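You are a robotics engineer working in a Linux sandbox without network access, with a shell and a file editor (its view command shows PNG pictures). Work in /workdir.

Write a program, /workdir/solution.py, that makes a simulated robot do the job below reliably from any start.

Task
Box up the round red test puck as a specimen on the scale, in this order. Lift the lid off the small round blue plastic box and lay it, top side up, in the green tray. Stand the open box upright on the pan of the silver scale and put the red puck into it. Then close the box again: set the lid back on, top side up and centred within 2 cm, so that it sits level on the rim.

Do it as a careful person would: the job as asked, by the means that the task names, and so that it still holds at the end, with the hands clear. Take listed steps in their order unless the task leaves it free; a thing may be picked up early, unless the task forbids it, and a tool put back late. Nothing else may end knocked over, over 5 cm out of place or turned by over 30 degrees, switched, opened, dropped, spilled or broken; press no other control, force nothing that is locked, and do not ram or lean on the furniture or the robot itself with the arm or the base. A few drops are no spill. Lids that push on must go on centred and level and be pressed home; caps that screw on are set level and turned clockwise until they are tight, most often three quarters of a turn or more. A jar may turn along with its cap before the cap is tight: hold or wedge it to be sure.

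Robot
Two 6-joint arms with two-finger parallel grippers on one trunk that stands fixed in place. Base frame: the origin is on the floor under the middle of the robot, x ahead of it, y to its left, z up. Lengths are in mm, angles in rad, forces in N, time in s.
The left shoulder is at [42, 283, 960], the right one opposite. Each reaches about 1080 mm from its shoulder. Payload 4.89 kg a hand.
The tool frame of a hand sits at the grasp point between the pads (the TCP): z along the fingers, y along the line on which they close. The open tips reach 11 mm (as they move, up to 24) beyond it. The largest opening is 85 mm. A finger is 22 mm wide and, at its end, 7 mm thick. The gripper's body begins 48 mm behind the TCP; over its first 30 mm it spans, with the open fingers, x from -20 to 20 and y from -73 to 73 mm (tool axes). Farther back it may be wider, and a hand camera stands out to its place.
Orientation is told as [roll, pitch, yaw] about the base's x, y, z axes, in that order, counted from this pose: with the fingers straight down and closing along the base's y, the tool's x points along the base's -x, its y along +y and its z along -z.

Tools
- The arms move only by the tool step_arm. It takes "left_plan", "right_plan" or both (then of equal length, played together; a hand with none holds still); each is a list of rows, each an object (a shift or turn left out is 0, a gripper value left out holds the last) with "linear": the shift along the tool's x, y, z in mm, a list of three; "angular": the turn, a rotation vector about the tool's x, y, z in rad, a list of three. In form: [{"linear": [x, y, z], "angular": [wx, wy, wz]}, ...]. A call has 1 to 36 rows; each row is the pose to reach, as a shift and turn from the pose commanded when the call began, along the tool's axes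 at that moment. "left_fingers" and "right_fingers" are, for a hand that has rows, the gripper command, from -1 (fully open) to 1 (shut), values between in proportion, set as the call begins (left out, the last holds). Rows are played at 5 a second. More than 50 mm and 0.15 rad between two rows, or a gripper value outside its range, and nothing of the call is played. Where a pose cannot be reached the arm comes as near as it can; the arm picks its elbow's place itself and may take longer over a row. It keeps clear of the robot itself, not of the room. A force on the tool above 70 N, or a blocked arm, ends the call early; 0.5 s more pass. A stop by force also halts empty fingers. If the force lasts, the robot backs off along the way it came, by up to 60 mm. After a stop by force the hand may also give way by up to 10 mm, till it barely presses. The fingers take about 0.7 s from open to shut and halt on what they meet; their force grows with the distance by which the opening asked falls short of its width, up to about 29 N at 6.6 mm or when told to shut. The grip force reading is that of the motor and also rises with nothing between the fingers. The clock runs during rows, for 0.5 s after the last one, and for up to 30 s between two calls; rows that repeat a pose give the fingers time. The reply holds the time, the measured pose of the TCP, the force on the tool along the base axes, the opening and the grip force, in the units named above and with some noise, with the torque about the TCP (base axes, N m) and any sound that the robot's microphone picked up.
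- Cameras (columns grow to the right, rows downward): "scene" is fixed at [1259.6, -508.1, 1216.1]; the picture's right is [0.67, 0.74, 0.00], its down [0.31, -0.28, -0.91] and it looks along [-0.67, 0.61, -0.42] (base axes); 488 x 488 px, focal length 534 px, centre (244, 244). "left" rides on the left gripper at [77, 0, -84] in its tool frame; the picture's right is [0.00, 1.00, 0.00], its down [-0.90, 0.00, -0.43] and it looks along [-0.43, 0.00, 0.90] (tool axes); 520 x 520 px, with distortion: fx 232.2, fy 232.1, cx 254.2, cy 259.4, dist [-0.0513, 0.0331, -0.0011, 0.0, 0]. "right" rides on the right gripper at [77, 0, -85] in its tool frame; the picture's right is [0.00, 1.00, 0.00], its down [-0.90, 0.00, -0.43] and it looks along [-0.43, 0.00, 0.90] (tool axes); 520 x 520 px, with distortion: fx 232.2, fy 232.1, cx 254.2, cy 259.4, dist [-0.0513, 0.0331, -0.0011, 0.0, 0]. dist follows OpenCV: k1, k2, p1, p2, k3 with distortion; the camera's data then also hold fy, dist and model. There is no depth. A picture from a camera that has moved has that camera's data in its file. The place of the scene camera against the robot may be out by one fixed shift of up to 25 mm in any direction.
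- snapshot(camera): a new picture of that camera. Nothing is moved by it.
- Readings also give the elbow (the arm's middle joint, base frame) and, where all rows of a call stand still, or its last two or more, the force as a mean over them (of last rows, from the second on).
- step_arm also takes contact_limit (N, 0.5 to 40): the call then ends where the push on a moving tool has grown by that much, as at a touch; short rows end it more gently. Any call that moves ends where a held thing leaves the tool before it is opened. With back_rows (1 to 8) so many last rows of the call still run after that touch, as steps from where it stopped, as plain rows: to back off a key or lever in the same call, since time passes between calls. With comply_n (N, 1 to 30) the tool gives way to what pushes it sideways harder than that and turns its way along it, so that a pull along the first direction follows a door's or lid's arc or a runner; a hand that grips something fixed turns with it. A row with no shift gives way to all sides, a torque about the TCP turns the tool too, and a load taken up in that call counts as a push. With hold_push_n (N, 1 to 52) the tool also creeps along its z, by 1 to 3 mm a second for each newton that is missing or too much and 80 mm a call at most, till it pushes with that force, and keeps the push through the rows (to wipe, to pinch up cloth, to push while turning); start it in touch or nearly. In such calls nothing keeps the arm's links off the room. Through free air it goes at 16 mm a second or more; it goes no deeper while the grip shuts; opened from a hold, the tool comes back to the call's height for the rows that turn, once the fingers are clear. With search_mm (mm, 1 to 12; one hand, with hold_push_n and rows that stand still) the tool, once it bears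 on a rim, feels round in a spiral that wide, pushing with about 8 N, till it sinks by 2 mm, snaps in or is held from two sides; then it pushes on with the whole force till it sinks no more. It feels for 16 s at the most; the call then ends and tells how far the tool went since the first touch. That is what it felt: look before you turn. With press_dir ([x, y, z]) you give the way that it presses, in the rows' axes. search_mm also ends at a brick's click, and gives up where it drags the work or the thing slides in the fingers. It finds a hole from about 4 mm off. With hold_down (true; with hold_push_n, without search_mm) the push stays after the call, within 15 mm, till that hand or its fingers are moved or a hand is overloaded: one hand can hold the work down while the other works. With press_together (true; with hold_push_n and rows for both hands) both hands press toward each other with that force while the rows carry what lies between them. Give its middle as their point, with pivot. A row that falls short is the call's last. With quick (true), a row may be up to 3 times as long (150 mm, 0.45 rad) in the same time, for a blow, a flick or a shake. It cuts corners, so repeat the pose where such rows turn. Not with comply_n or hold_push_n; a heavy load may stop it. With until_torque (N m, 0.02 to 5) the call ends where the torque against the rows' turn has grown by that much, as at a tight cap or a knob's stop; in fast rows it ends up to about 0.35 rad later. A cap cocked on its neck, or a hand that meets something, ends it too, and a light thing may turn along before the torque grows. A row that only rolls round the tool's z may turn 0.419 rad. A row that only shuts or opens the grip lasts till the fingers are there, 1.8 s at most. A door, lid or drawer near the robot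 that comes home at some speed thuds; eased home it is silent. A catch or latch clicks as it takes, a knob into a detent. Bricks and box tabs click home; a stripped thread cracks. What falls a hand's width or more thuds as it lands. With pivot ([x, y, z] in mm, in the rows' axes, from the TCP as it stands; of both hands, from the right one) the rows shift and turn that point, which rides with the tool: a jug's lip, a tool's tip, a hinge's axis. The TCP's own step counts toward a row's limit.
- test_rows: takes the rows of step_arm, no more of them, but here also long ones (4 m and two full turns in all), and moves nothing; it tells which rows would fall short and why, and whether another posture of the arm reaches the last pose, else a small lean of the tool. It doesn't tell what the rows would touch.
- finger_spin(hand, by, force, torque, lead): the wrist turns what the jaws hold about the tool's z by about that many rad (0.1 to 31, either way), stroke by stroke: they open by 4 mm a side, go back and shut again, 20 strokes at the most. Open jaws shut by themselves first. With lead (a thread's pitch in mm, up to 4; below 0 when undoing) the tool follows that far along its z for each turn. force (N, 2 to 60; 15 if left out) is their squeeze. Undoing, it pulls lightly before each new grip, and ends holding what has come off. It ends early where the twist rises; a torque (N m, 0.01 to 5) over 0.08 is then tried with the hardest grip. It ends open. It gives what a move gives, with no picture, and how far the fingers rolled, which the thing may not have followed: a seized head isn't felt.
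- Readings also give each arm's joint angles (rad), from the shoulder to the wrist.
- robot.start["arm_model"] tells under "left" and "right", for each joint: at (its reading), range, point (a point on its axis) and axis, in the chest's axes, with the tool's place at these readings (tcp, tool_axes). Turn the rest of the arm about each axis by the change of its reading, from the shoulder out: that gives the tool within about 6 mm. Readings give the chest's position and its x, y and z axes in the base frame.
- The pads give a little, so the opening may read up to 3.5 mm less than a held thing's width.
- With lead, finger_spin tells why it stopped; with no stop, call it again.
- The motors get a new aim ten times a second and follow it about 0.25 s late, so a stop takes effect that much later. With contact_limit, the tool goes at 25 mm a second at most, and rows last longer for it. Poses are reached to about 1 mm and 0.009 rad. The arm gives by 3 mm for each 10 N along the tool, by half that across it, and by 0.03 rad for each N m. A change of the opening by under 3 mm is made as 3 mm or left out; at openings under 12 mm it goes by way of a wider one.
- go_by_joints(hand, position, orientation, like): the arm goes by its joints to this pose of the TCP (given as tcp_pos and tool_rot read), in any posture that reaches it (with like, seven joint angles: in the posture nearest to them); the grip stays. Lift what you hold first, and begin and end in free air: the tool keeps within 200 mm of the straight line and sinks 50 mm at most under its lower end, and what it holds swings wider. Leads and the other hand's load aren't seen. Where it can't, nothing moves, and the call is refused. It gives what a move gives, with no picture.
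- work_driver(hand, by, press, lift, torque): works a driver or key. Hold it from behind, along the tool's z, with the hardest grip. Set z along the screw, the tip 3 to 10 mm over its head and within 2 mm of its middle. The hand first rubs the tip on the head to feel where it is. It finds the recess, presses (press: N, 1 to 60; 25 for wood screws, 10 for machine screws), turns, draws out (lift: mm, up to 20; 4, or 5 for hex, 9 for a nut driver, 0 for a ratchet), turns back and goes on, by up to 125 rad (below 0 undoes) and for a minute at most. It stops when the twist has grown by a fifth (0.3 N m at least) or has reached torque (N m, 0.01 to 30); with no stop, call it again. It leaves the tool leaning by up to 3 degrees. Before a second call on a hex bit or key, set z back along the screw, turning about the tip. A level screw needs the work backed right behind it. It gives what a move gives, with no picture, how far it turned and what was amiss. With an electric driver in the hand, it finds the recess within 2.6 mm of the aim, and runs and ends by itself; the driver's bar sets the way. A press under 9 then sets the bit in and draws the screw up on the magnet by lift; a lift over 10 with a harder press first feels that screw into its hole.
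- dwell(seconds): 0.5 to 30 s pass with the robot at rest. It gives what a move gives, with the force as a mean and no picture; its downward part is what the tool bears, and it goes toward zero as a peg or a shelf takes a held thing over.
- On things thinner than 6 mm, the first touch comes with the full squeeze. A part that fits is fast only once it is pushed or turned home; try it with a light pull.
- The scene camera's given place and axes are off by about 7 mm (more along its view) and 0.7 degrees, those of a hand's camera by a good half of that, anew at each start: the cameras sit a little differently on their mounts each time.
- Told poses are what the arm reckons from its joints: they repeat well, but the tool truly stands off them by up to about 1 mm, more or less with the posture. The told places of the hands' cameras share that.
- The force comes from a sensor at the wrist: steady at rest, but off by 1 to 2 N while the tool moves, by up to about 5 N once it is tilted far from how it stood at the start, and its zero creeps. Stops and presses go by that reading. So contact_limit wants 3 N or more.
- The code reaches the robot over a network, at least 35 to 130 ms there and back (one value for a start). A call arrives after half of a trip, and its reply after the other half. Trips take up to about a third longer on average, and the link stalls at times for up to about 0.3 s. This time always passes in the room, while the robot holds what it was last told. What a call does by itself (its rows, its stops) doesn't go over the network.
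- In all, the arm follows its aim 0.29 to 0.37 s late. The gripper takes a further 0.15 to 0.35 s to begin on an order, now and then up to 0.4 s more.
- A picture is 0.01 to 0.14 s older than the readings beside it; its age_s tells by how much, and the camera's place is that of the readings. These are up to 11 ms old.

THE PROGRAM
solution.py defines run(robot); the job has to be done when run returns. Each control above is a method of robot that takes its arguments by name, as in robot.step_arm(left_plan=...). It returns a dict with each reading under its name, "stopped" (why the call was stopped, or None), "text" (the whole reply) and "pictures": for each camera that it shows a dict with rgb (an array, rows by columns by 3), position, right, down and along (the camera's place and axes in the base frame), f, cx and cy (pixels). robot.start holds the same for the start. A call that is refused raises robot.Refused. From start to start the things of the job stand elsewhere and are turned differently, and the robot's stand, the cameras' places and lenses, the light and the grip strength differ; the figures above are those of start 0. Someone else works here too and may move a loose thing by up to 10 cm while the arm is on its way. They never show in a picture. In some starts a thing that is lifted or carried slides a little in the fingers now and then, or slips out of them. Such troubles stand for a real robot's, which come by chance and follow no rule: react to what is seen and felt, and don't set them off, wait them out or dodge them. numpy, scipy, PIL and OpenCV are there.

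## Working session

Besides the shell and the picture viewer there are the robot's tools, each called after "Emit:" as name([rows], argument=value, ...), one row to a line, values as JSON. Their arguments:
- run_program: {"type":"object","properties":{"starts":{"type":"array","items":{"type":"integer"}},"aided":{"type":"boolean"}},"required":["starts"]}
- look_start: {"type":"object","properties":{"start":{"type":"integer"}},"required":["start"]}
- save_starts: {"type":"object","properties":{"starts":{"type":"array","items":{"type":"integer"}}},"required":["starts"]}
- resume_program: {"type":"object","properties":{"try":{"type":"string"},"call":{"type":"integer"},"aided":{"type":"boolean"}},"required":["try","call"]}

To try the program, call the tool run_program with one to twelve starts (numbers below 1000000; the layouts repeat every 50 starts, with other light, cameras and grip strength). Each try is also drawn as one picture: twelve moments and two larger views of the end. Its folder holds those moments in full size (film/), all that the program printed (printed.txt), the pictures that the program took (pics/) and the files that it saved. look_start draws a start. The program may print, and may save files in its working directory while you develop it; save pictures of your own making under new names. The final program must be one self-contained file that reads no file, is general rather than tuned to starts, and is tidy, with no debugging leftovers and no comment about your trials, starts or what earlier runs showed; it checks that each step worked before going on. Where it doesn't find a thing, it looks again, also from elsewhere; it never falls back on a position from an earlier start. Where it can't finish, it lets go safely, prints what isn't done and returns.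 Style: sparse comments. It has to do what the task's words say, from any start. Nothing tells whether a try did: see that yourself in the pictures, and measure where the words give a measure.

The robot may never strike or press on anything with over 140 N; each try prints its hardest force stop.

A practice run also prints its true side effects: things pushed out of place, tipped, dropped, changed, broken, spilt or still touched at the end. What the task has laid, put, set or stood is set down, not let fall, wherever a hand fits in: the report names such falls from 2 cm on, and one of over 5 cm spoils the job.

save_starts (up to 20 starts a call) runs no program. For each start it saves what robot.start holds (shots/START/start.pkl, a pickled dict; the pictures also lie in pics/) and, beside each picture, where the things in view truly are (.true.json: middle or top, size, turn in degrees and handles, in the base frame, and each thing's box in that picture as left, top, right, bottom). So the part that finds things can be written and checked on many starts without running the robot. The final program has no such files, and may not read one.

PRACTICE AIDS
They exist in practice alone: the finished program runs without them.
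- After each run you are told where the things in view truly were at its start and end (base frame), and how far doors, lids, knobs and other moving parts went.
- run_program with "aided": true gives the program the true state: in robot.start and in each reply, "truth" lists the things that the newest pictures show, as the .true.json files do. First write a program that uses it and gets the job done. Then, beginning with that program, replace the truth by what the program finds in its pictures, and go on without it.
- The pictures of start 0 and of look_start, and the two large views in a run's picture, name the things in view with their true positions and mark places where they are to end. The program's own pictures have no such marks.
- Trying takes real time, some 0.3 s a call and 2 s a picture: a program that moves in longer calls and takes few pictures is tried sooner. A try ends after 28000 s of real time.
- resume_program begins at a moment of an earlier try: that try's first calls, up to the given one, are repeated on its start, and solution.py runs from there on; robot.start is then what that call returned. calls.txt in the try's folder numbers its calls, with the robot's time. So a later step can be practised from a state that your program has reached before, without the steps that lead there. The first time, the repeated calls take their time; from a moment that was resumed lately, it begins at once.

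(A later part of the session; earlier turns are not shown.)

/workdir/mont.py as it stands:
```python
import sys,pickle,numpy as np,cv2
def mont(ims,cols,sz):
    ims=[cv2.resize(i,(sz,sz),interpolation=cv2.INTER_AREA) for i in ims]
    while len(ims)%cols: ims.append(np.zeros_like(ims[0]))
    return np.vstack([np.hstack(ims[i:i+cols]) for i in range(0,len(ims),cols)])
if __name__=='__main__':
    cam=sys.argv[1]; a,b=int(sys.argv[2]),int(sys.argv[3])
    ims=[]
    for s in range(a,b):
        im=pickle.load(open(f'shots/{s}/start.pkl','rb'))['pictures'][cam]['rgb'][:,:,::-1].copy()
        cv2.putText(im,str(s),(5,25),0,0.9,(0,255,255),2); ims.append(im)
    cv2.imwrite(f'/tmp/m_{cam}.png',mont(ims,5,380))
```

View /tmp/m_scene.png

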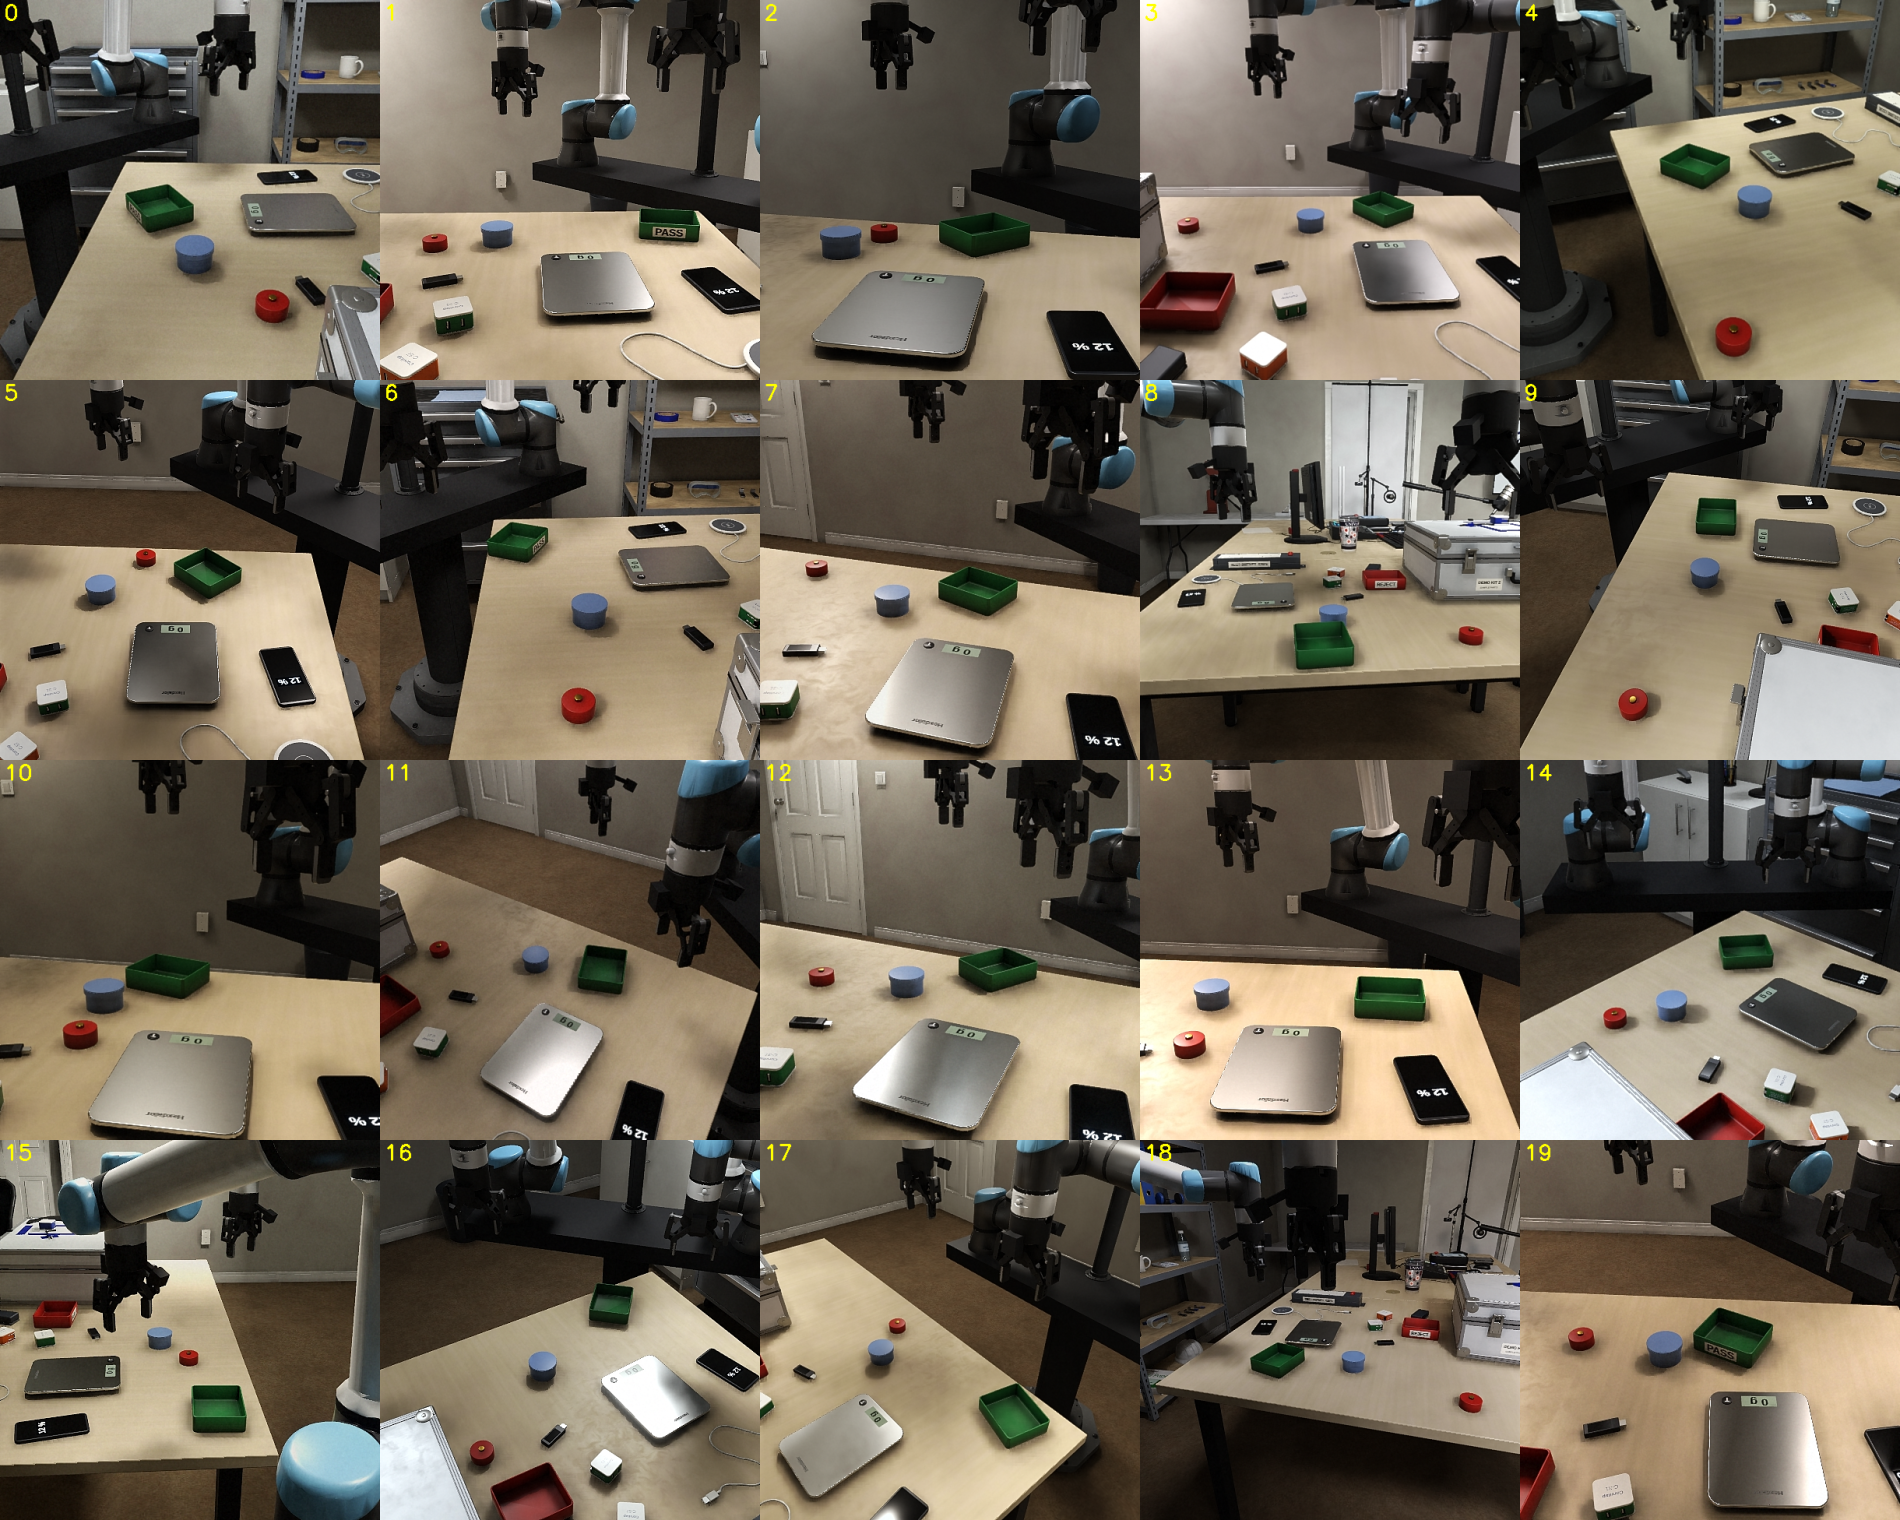

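View /tmp/m_left.png

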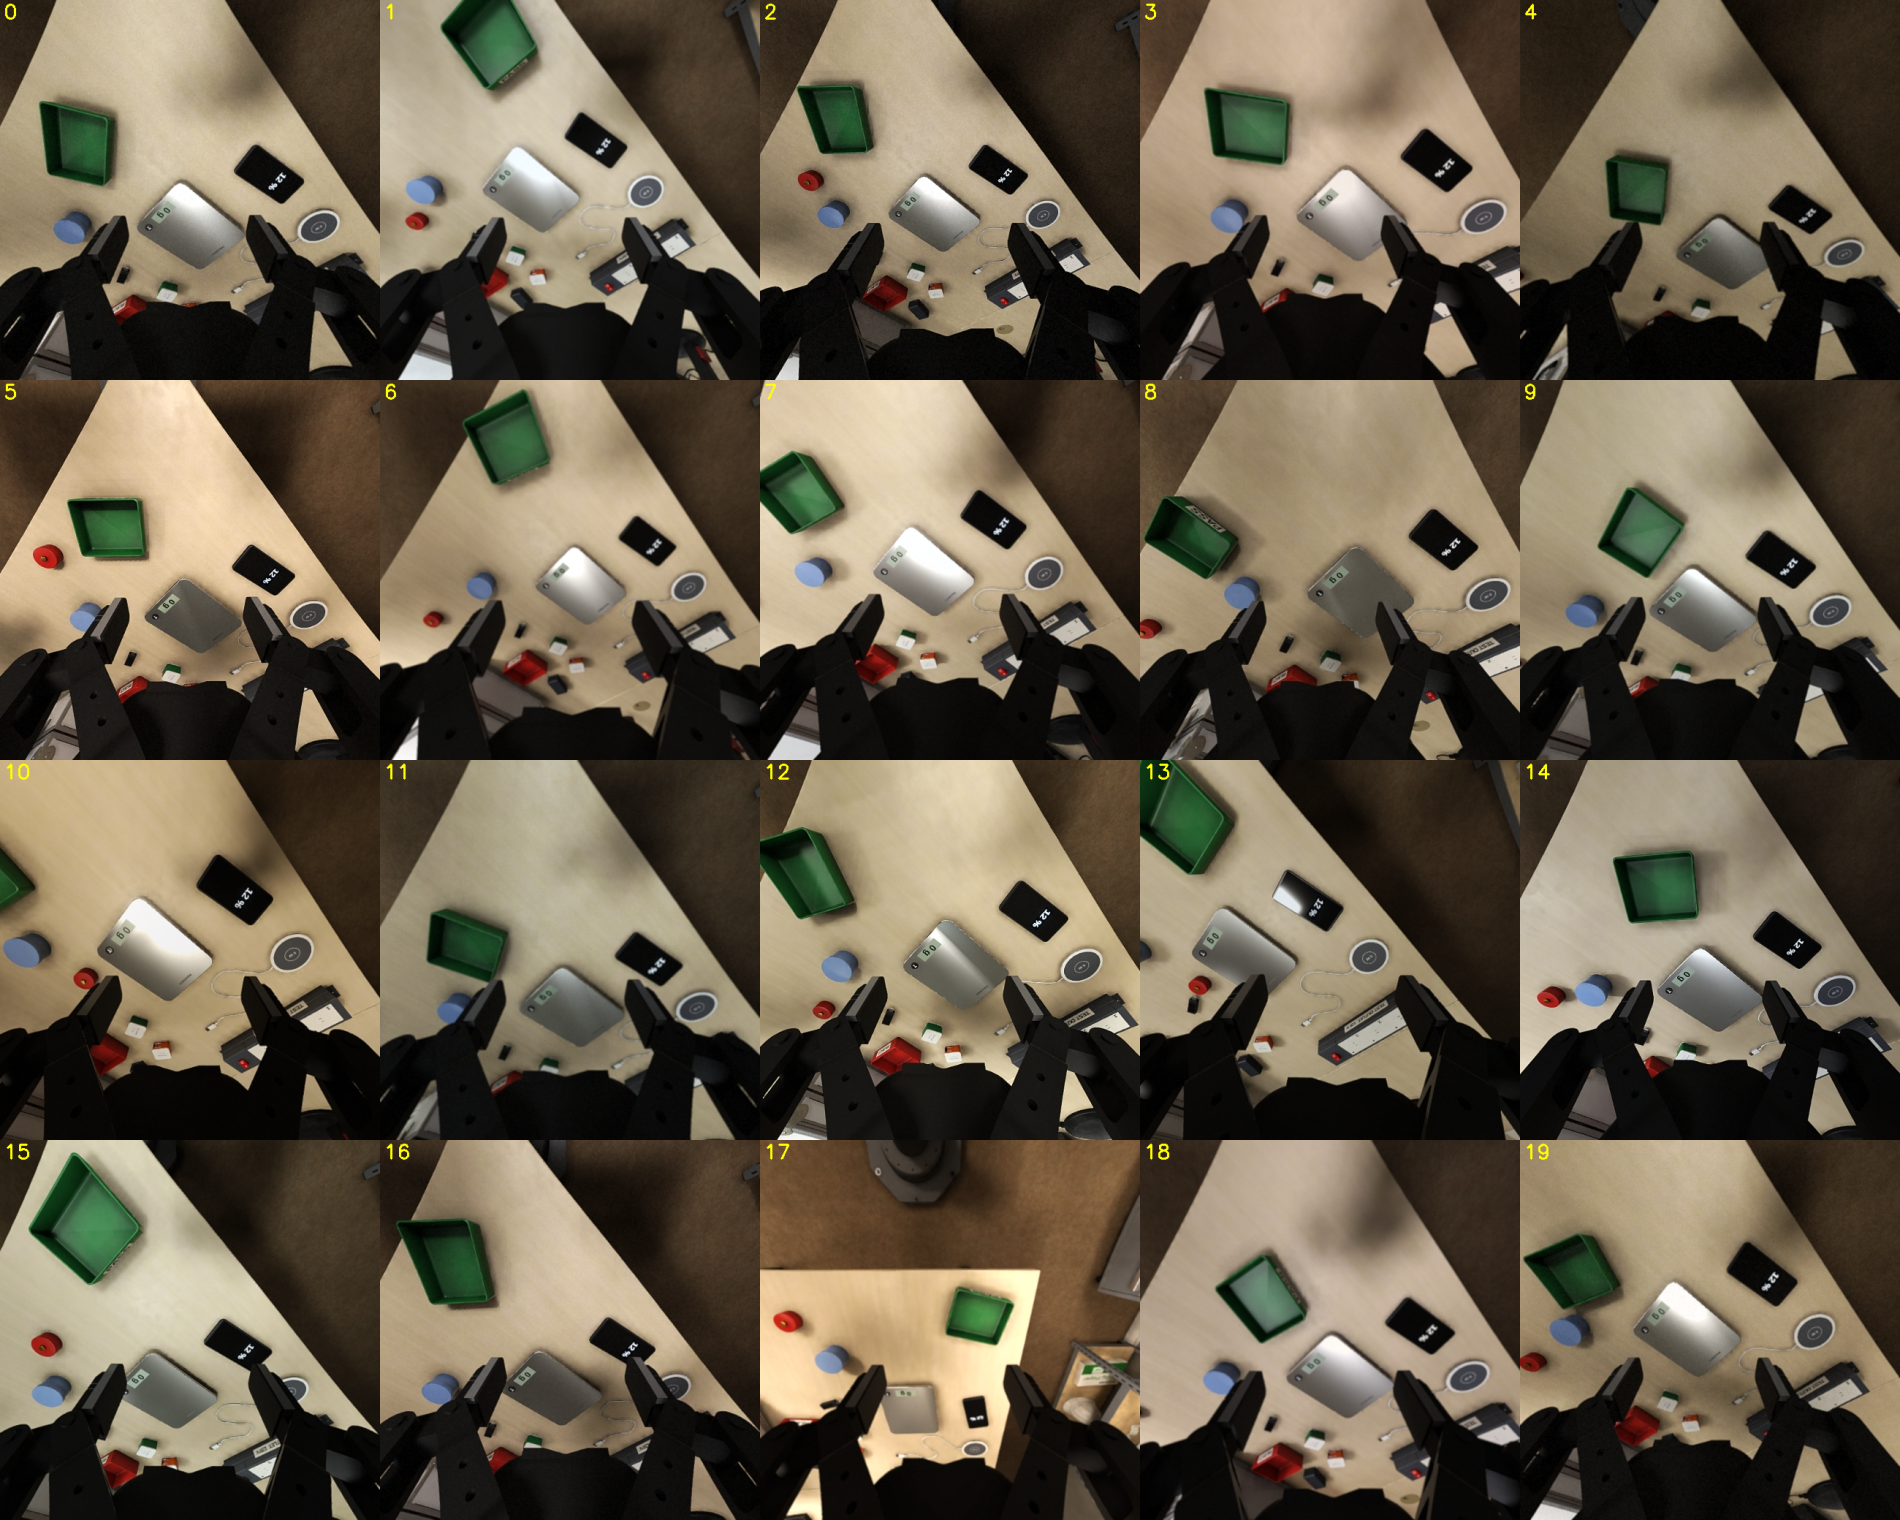

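```bash
cd /workdir; python3 mont.py scene 20 40; python3 mont.py right 0 20; grep -h -o '{"name": "brass insert"[^}]*}' shots/1/pics/*.true.json shots/2/pics/*.true.json; python3 - <<'E'
import cv2,pickle
im=pickle.load(open('/workdir/shots/10/start.pkl','rb'))['pictures']['scene']['rgb'][:,:,::-1]
cv2.imwrite('/tmp/a.png',cv2.resize(im[230:488,40:360],None,fx=4,fy=4,interpolation=cv2.INTER_CUBIC))
E
```

```text
{"name": "brass insert", "centre": [795.0, -161.0, 781.0], "moves": "slides", "axis": [0.0, 0.0, -1.0], "now": 0.0, "shut_open": [0.0, 5.0], "box": [42, 303, 50, 309]}
{"name": "brass insert", "centre": [795.0, -161.0, 781.0], "moves": "slides", "axis": [0.0, 0.0, -1.0], "now": 0.0, "shut_open": [0.0, 5.0], "box": [287, 350, 293, 356]}
{"name": "brass insert", "centre": [795.0, -161.0, 781.0], "moves": "slides", "axis": [0.0, 0.0, -1.0], "now": 0.0, "shut_open": [0.0, 5.0], "box": [66, 301, 74, 307]}
{"name": "brass insert", "centre": [624.0, -165.0, 781.0], "moves": "slides", "axis": [0.0, 0.0, -1.0], "now": 0.0, "shut_open": [0.0, 5.0], "box": [60, 246, 69, 253]}
{"name": "brass insert", "centre": [624.0, -165.0, 781.0], "moves": "slides", "axis": [0.0, 0.0, -1.0], "now": 0.0, "shut_open": [0.0, 5.0], "box": [327, 249, 335, 258]}
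{"name": "brass insert", "centre": [624.0, -165.0, 781.0], "moves": "slides", "axis": [0.0, 0.0, -1.0], "now": 0.0, "shut_open": [0.0, 5.0], "box": [155, 287, 164, 293]}
```

View /tmp/m_scene.png

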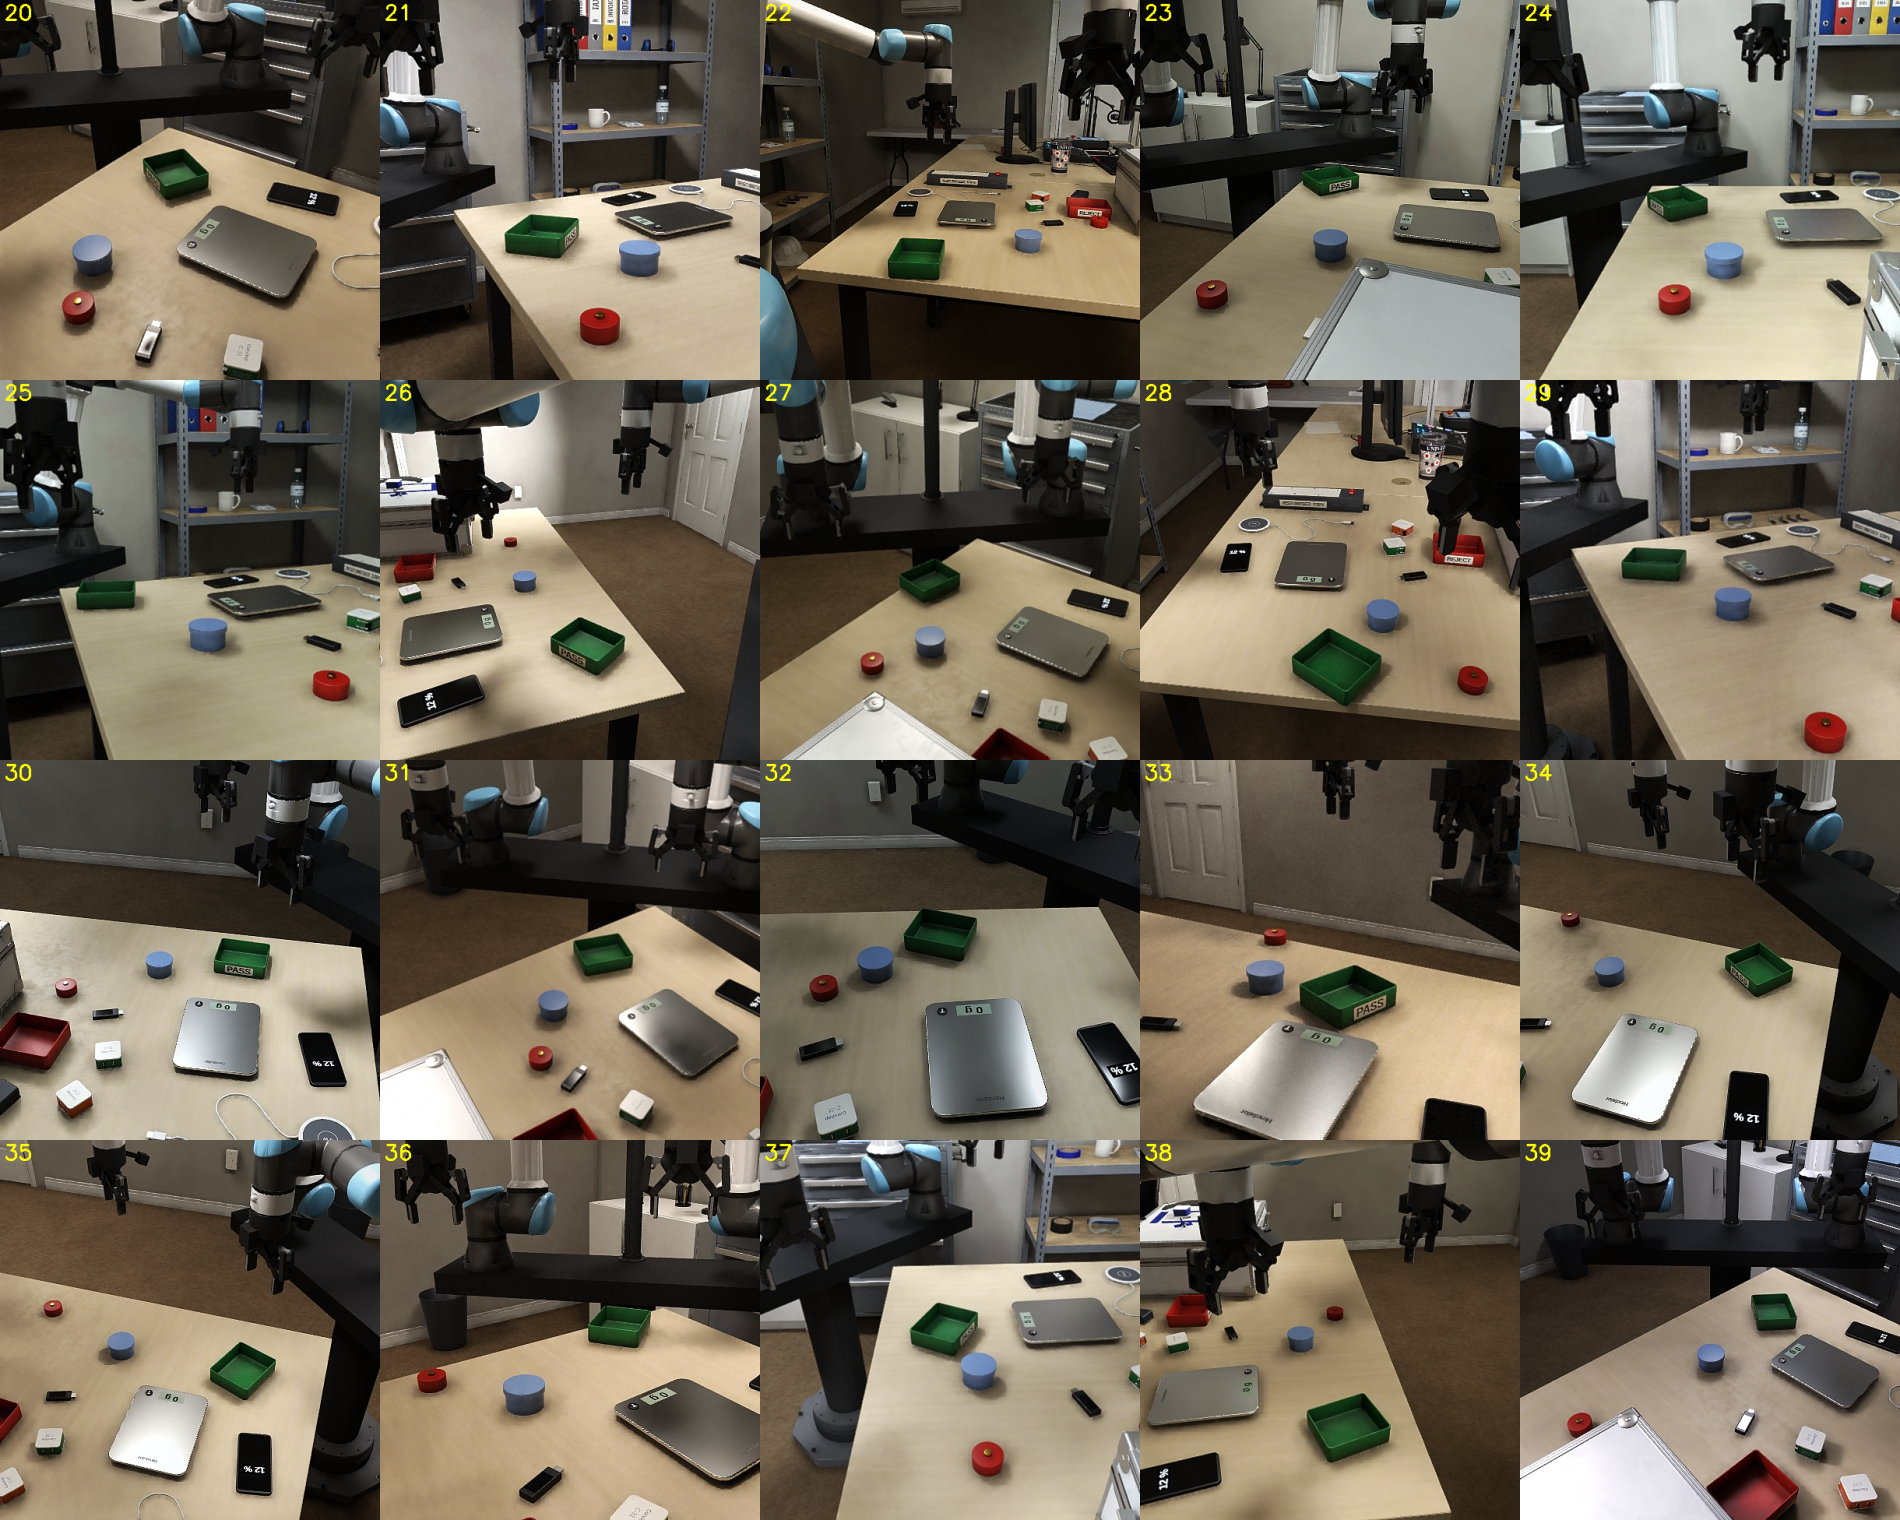

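View /tmp/m_right.png

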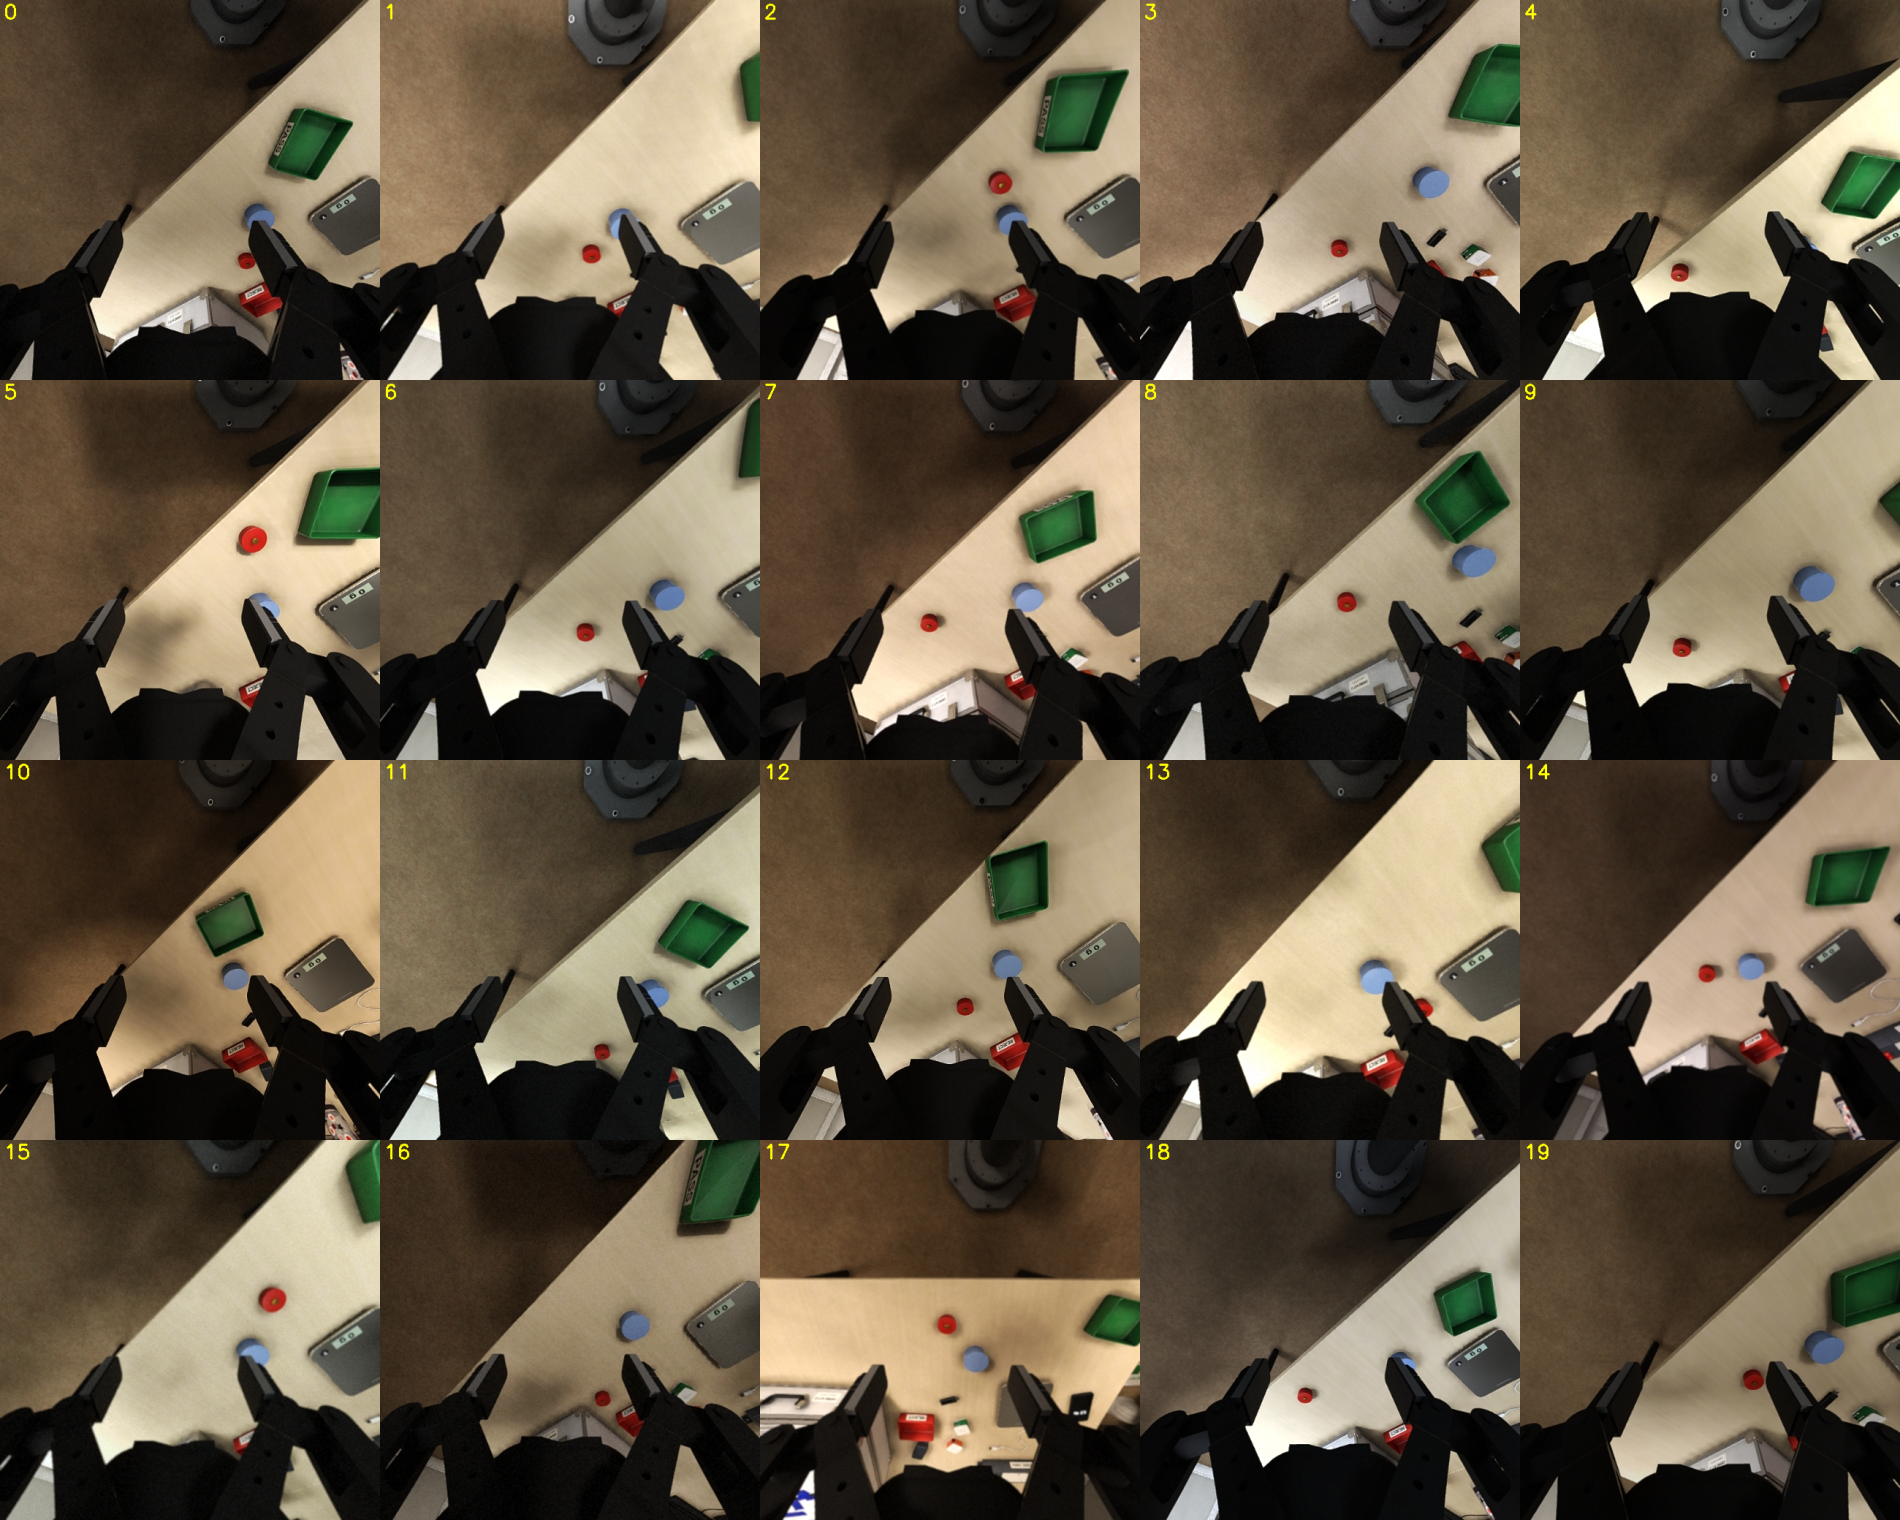

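View /tmp/a.png

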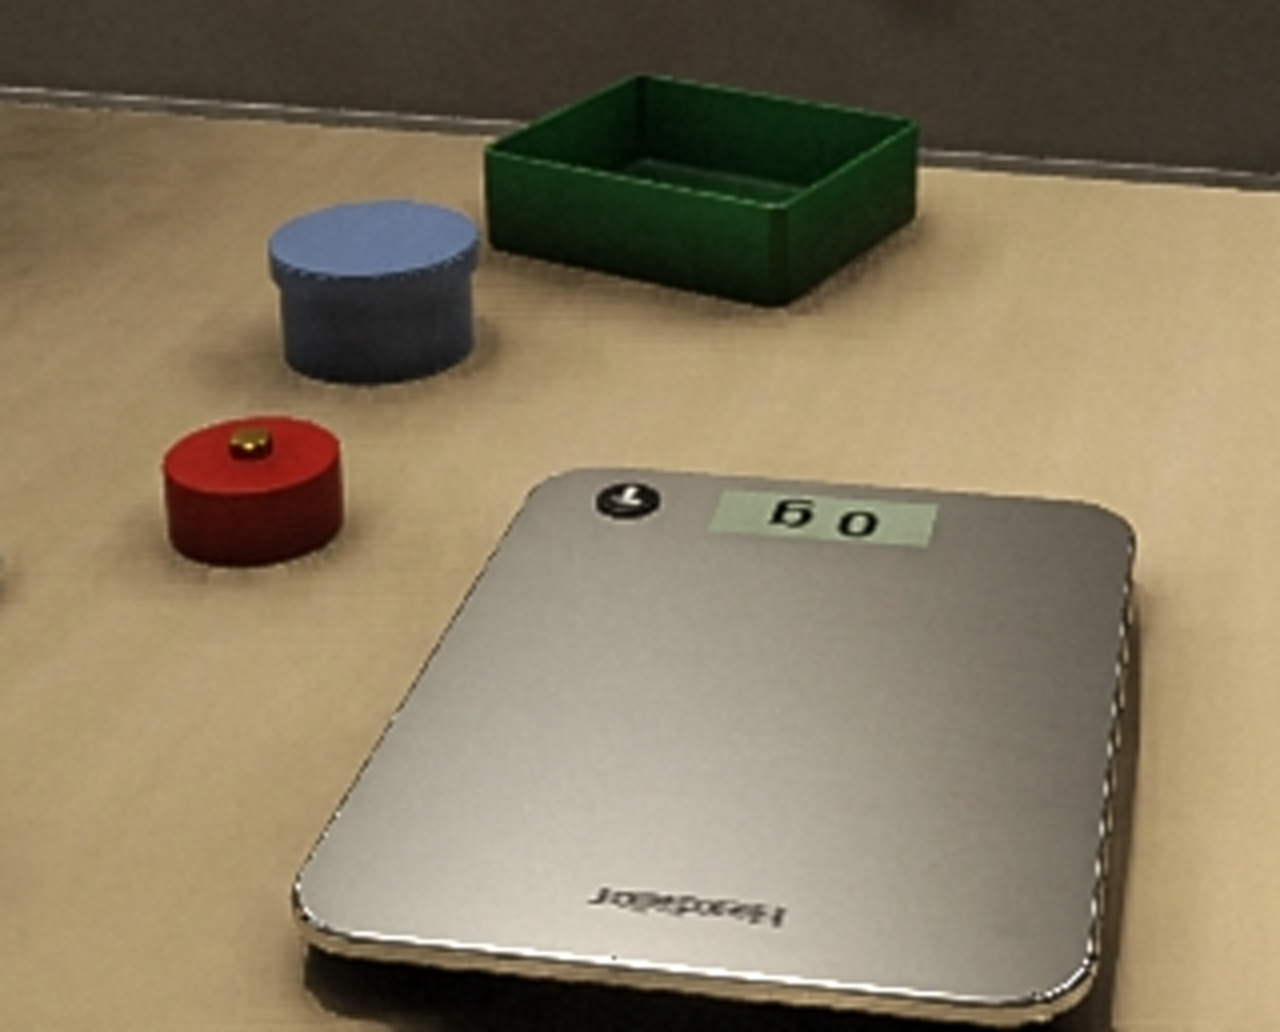

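```bash
cd /workdir; cat > solution.py <<'E'
import numpy as np, time, pickle
from scipy.spatial.transform import Rotation as Rot
R0=np.diag([-1.,1,-1])
def rot(rpy): return Rot.from_euler('xyz',rpy).as_matrix()@R0
class A:
    def __init__(s,robot,h):
        s.r=robot;s.h=h;s.last=robot.start;s.sync()
    def sync(s):
        s.p=np.array(s.last[s.h+'_tcp_pos'],float);s.R=rot(s.last[s.h+'_tool_rot'])
    def move(s,p=None,R=None,step=40,fing=None,hold=0,**kw):
        p=s.p if p is None else np.array(p,float);R=s.R if R is None else R
        d=s.R.T@(p-s.p);w=Rot.from_matrix(s.R.T@R).as_rotvec()
        n=int(max(1,np.ceil(np.linalg.norm(d)/step),np.ceil(np.linalg.norm(w)/.14)))
        rows=[{'linear':list(d*min(i,n)/n),'angular':list(w*min(i,n)/n)} for i in range(1,n+1+hold)]
        if fing is not None: kw[s.h+'_fingers']=fing
        t=time.time()
        s.last=s.r.step_arm(**{s.h+'_plan':rows},**kw)
        o=s.last;h=s.h
        print('cmd',p.round(1),'got',o[h+'_tcp_pos'],o[h+'_tool_rot'],'F',o[h+'_wrist_force'],'gap',o[h+'_finger_gap'],o[h+'_grasp_force'],'t',o['t'],o['stopped'],list(o['pictures']),round(time.time()-t,1))
        if o['stopped']: print(o['text']);s.sync()
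        else: s.p,s.R=p,R
        return o
def run(robot):
    T={t['name']:t for t in robot.start['truth']}
    L=A(robot,'left')
    c=np.array(T['tin lid']['centre']);tr=np.array(T['parts tray']['centre'])
    R=rot([0,0,-0.4])
    o=L.move([c[0],c[1],900],R);print(o['text']);print(o.keys())
    o=robot.snapshot(camera='left');print(o['text'],o.keys())
    print(robot.test_rows(left_plan=[{'linear':[-300,0,0]}]))
    for f in (0.5,-0.6,0,1):
        L.move(fing=f,hold=4)
    L.move([c[0],c[1],840])
    L.move([c[0],c[1],810],step=3,contact_limit=4)
    print(robot.dwell(seconds=1)['text'])
    L.move([c[0],c[1],850]);L.move(fing=-1,hold=4)
    robot.snapshot(camera='left')
    L.move([c[0],c[1],809]);robot.snapshot(camera='left')
    L.move(fing=1,hold=5);robot.snapshot(camera='left')
    L.move([c[0],c[1],900],step=15);robot.snapshot(camera='left');robot.snapshot(camera='scene')
    L.move([c[0],c[1],1100],step=30);robot.snapshot(camera='scene');robot.snapshot(camera='right')
    R=rot([0,0,np.radians(-14+90)])
    L.move([tr[0],tr[1],850],R,step=30);robot.snapshot(camera='left')
    L.move([tr[0],tr[1],800],step=20)
    L.move([tr[0],tr[1],765],step=3,contact_limit=4);robot.snapshot(camera='left')
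    L.move(fing=-.85,hold=4);robot.snapshot(camera='left');robot.snapshot(camera='scene')
    L.move([tr[0],tr[1],880]);robot.snapshot(camera='left')
    L.move([c[0],c[1],880],rot([0,0,-.4]),fing=-1);robot.snapshot(camera='left')
    L.move([c[0],c[1],830]);robot.snapshot(camera='left');robot.snapshot(camera='scene')
E
```

```text
(no output)
```

Emit:
run_program(starts=[0], aided=true)

```text
start 0: the program ran to its end; ended at 49 s after 38 calls; force stops 1, the hardest at 77 N; side effects: none; picture: runs/003_start0/film.png
truly, at the start (base frame, mm): tin lid middle [792.0, -57.0, 795.0], turned -45.0 degrees; parts tray middle [602.0, 13.0, 780.0], turned -14.0 degrees; round tin middle [792.0, -57.0, 775.0], turned -45.0 degrees; parts scale pan top [822.0, 236.0, 778.0], turned -42.0 degrees; test puck middle [964.0, -58.0, 772.0], turned -147.0 degrees; parts scale tare button middle [793.0, 122.0, 779.0], slid to -0.0 (shut 0.0, open 2.0); parts scale middle [810.0, 223.0, 769.0], turned -42.0 degrees; phone middle [672.0, 389.0, 764.0], turned -33.0 degrees; pad cord middle [922.0, 423.0, 762.0]
truly, at the end (base frame, mm): tin lid middle [589.0, 8.0, 787.0], turned 52.0 degrees; parts tray middle [558.0, 24.0, 780.0], turned -9.0 degrees; round tin middle [791.0, -58.0, 775.0], turned -44.0 degrees; parts scale pan top [822.0, 236.0, 778.0], turned -42.0 degrees; test puck middle [964.0, -58.0, 772.0], turned -147.0 degrees; brass insert middle [964.0, -58.0, 781.0], slid to 0.0 (shut 0.0, open 5.0); parts scale tare button middle [793.0, 122.0, 779.0], slid to -0.0 (shut 0.0, open 2.0); usb meter middle [976.0, 25.0, 765.0], turned 155.0 degrees; parts scale middle [810.0, 223.0, 769.0], turned -42.0 degrees; green charger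 prongs middle [1036.0, 128.0, 775.0], turned to 0.0 degrees (shut 0.0, open 90.0); usb charger middle [1036.0, 152.0, 775.0], turned -25.0 degrees; parts tray middle [1153.0, 28.0, 780.0], turned -48.0 degrees; left case latch middle [1157.0, -248.0, 894.0], turned to 0.0 degrees (shut 0.0, open 80.0)
truly, parts that move: parts scale tare button slides from 0 (shut) to 2 (open) mm: -0 at the start, -0 to -0 on the way, -0 at the end; brass insert slides from 0 (shut) to 5 (open) mm: 0 at the start, 0 to 0 on the way, 0 at the end; green charger prongs turns from 0 (shut) to 90 (open) degrees: 0 at the start, 0 to 0 on the way, 0 at the end; left case latch turns from 0 (shut) to 80 (open) degrees: 0 at the start, 0 to 0 on the way, 0 at the end
force: 1.6
left_joint angles: [0.445, 0.719, 0.0, 1.607, 2.34, 1.571, 1.78]
left_elbow: [309.0, 292.9, 1280.0]
right_tcp_pos: [604.4, -252.2, 1074.2]
right_tool_rot: [0.0, 0.0, 0.0]
right_wrist_force: [0.2, 0.2, 0.4]
right_moment: [-0.04, 0.01, 0.0]
right_finger_gap: 85.1
right_grasp_force: 0.0
right_joint angles: [0.061, 0.157, 0.0, 1.578, 1.733, 1.571, 0.061]
right_elbow: [126.0, -408.9, 1380.0]
left joints allow a turn about the tool's z of: [4.712, -1.222]
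chest position: [0.6, -0.3, 960.0]
chest axes: [[1.0, 0.0001, -0.0006], [-0.0001, 1.0, 0.0002], [0.0006, -0.0002, 1.0]]
stops so far: 1, the hardest at 77 N
stopped in row 3 (left hand): the force on the tool passed its limit at 77 N (the readings are from after the stop); the commanded pose is now the measured one
cmd [602.  13. 765.] got [604.7, 11.3, 782.4] [0.002, 0.007, 1.334] F [-1.6, 2.1, 21.7] gap 59.1 15.1 t 37.3 stopped in row 1 (left hand): the force on the tool changed by as much as was asked; the commanded pose now lies on the row's line, as far along as the tool got [] 1.4
t: 37.3
left_tcp_pos: [604.7, 11.3, 782.4]
left_tool_rot: [0.002, 0.007, 1.334]
left_wrist_force: [-1.6, 2.1, 21.7]
left_moment: [0.26, 0.5, -0.02]
left_finger_gap: 59.1
left_grasp_force: 15.1
left_joint angles: [0.443, 0.702, 0.0, 1.595, 2.297, 1.564, 1.775]
left_elbow: [305.0, 296.2, 1283.9]
right_tcp_pos: [603.4, -252.1, 1074.7]
right_tool_rot: [0.0, 0.0, 0.0]
right_wrist_force: [-0.1, -0.5, 0.2]
right_moment: [0.06, -0.01, 0.0]
right_finger_gap: 85.1
right_grasp_force: 0.1
right_joint angles: [0.061, 0.157, 0.0, 1.576, 1.733, 1.571, 0.061]
right_elbow: [126.0, -408.9, 1380.0]
left joints allow a turn about the tool's z of: [4.712, -1.222]
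chest position: [-0.3, -0.2, 960.0]
chest axes: [[1.0, 0.0, 0.0005], [0.0, 1.0, 0.0], [-0.0005, 0.0, 1.0]]
stops so far: 1, the hardest at 77 N
stopped in row 1 (left hand): the force on the tool changed by as much as was asked; the commanded pose now lies on the row's line, as far along as the tool got
cmd [604.7  11.3 782.4] got [605.6, 10.5, 788.9] [0.01, 0.005, 1.337] F [0.0, 0.1, 0.1] gap 79.2 0.1 t 41.5 None [] 3.9
cmd [602.  13. 880.] got [601.4, 13.7, 873.0] [-0.011, 0.007, 1.328] F [-0.2, 0.4, -0.2] gap 79.2 0.1 t 43.2 None [] 1.3
cmd [792. -57. 880.] got [790.6, -57.5, 874.4] [0.003, -0.007, -0.404] F [-0.2, 0.4, -0.1] gap 85.1 0.0 t 46.8 None [] 3.1
cmd [792. -57. 830.] got [791.1, -57.7, 824.9] [0.003, -0.009, -0.401] F [0.2, 0.2, 0.1] gap 85.1 0.1 t 48.1 None [] 1.2
```

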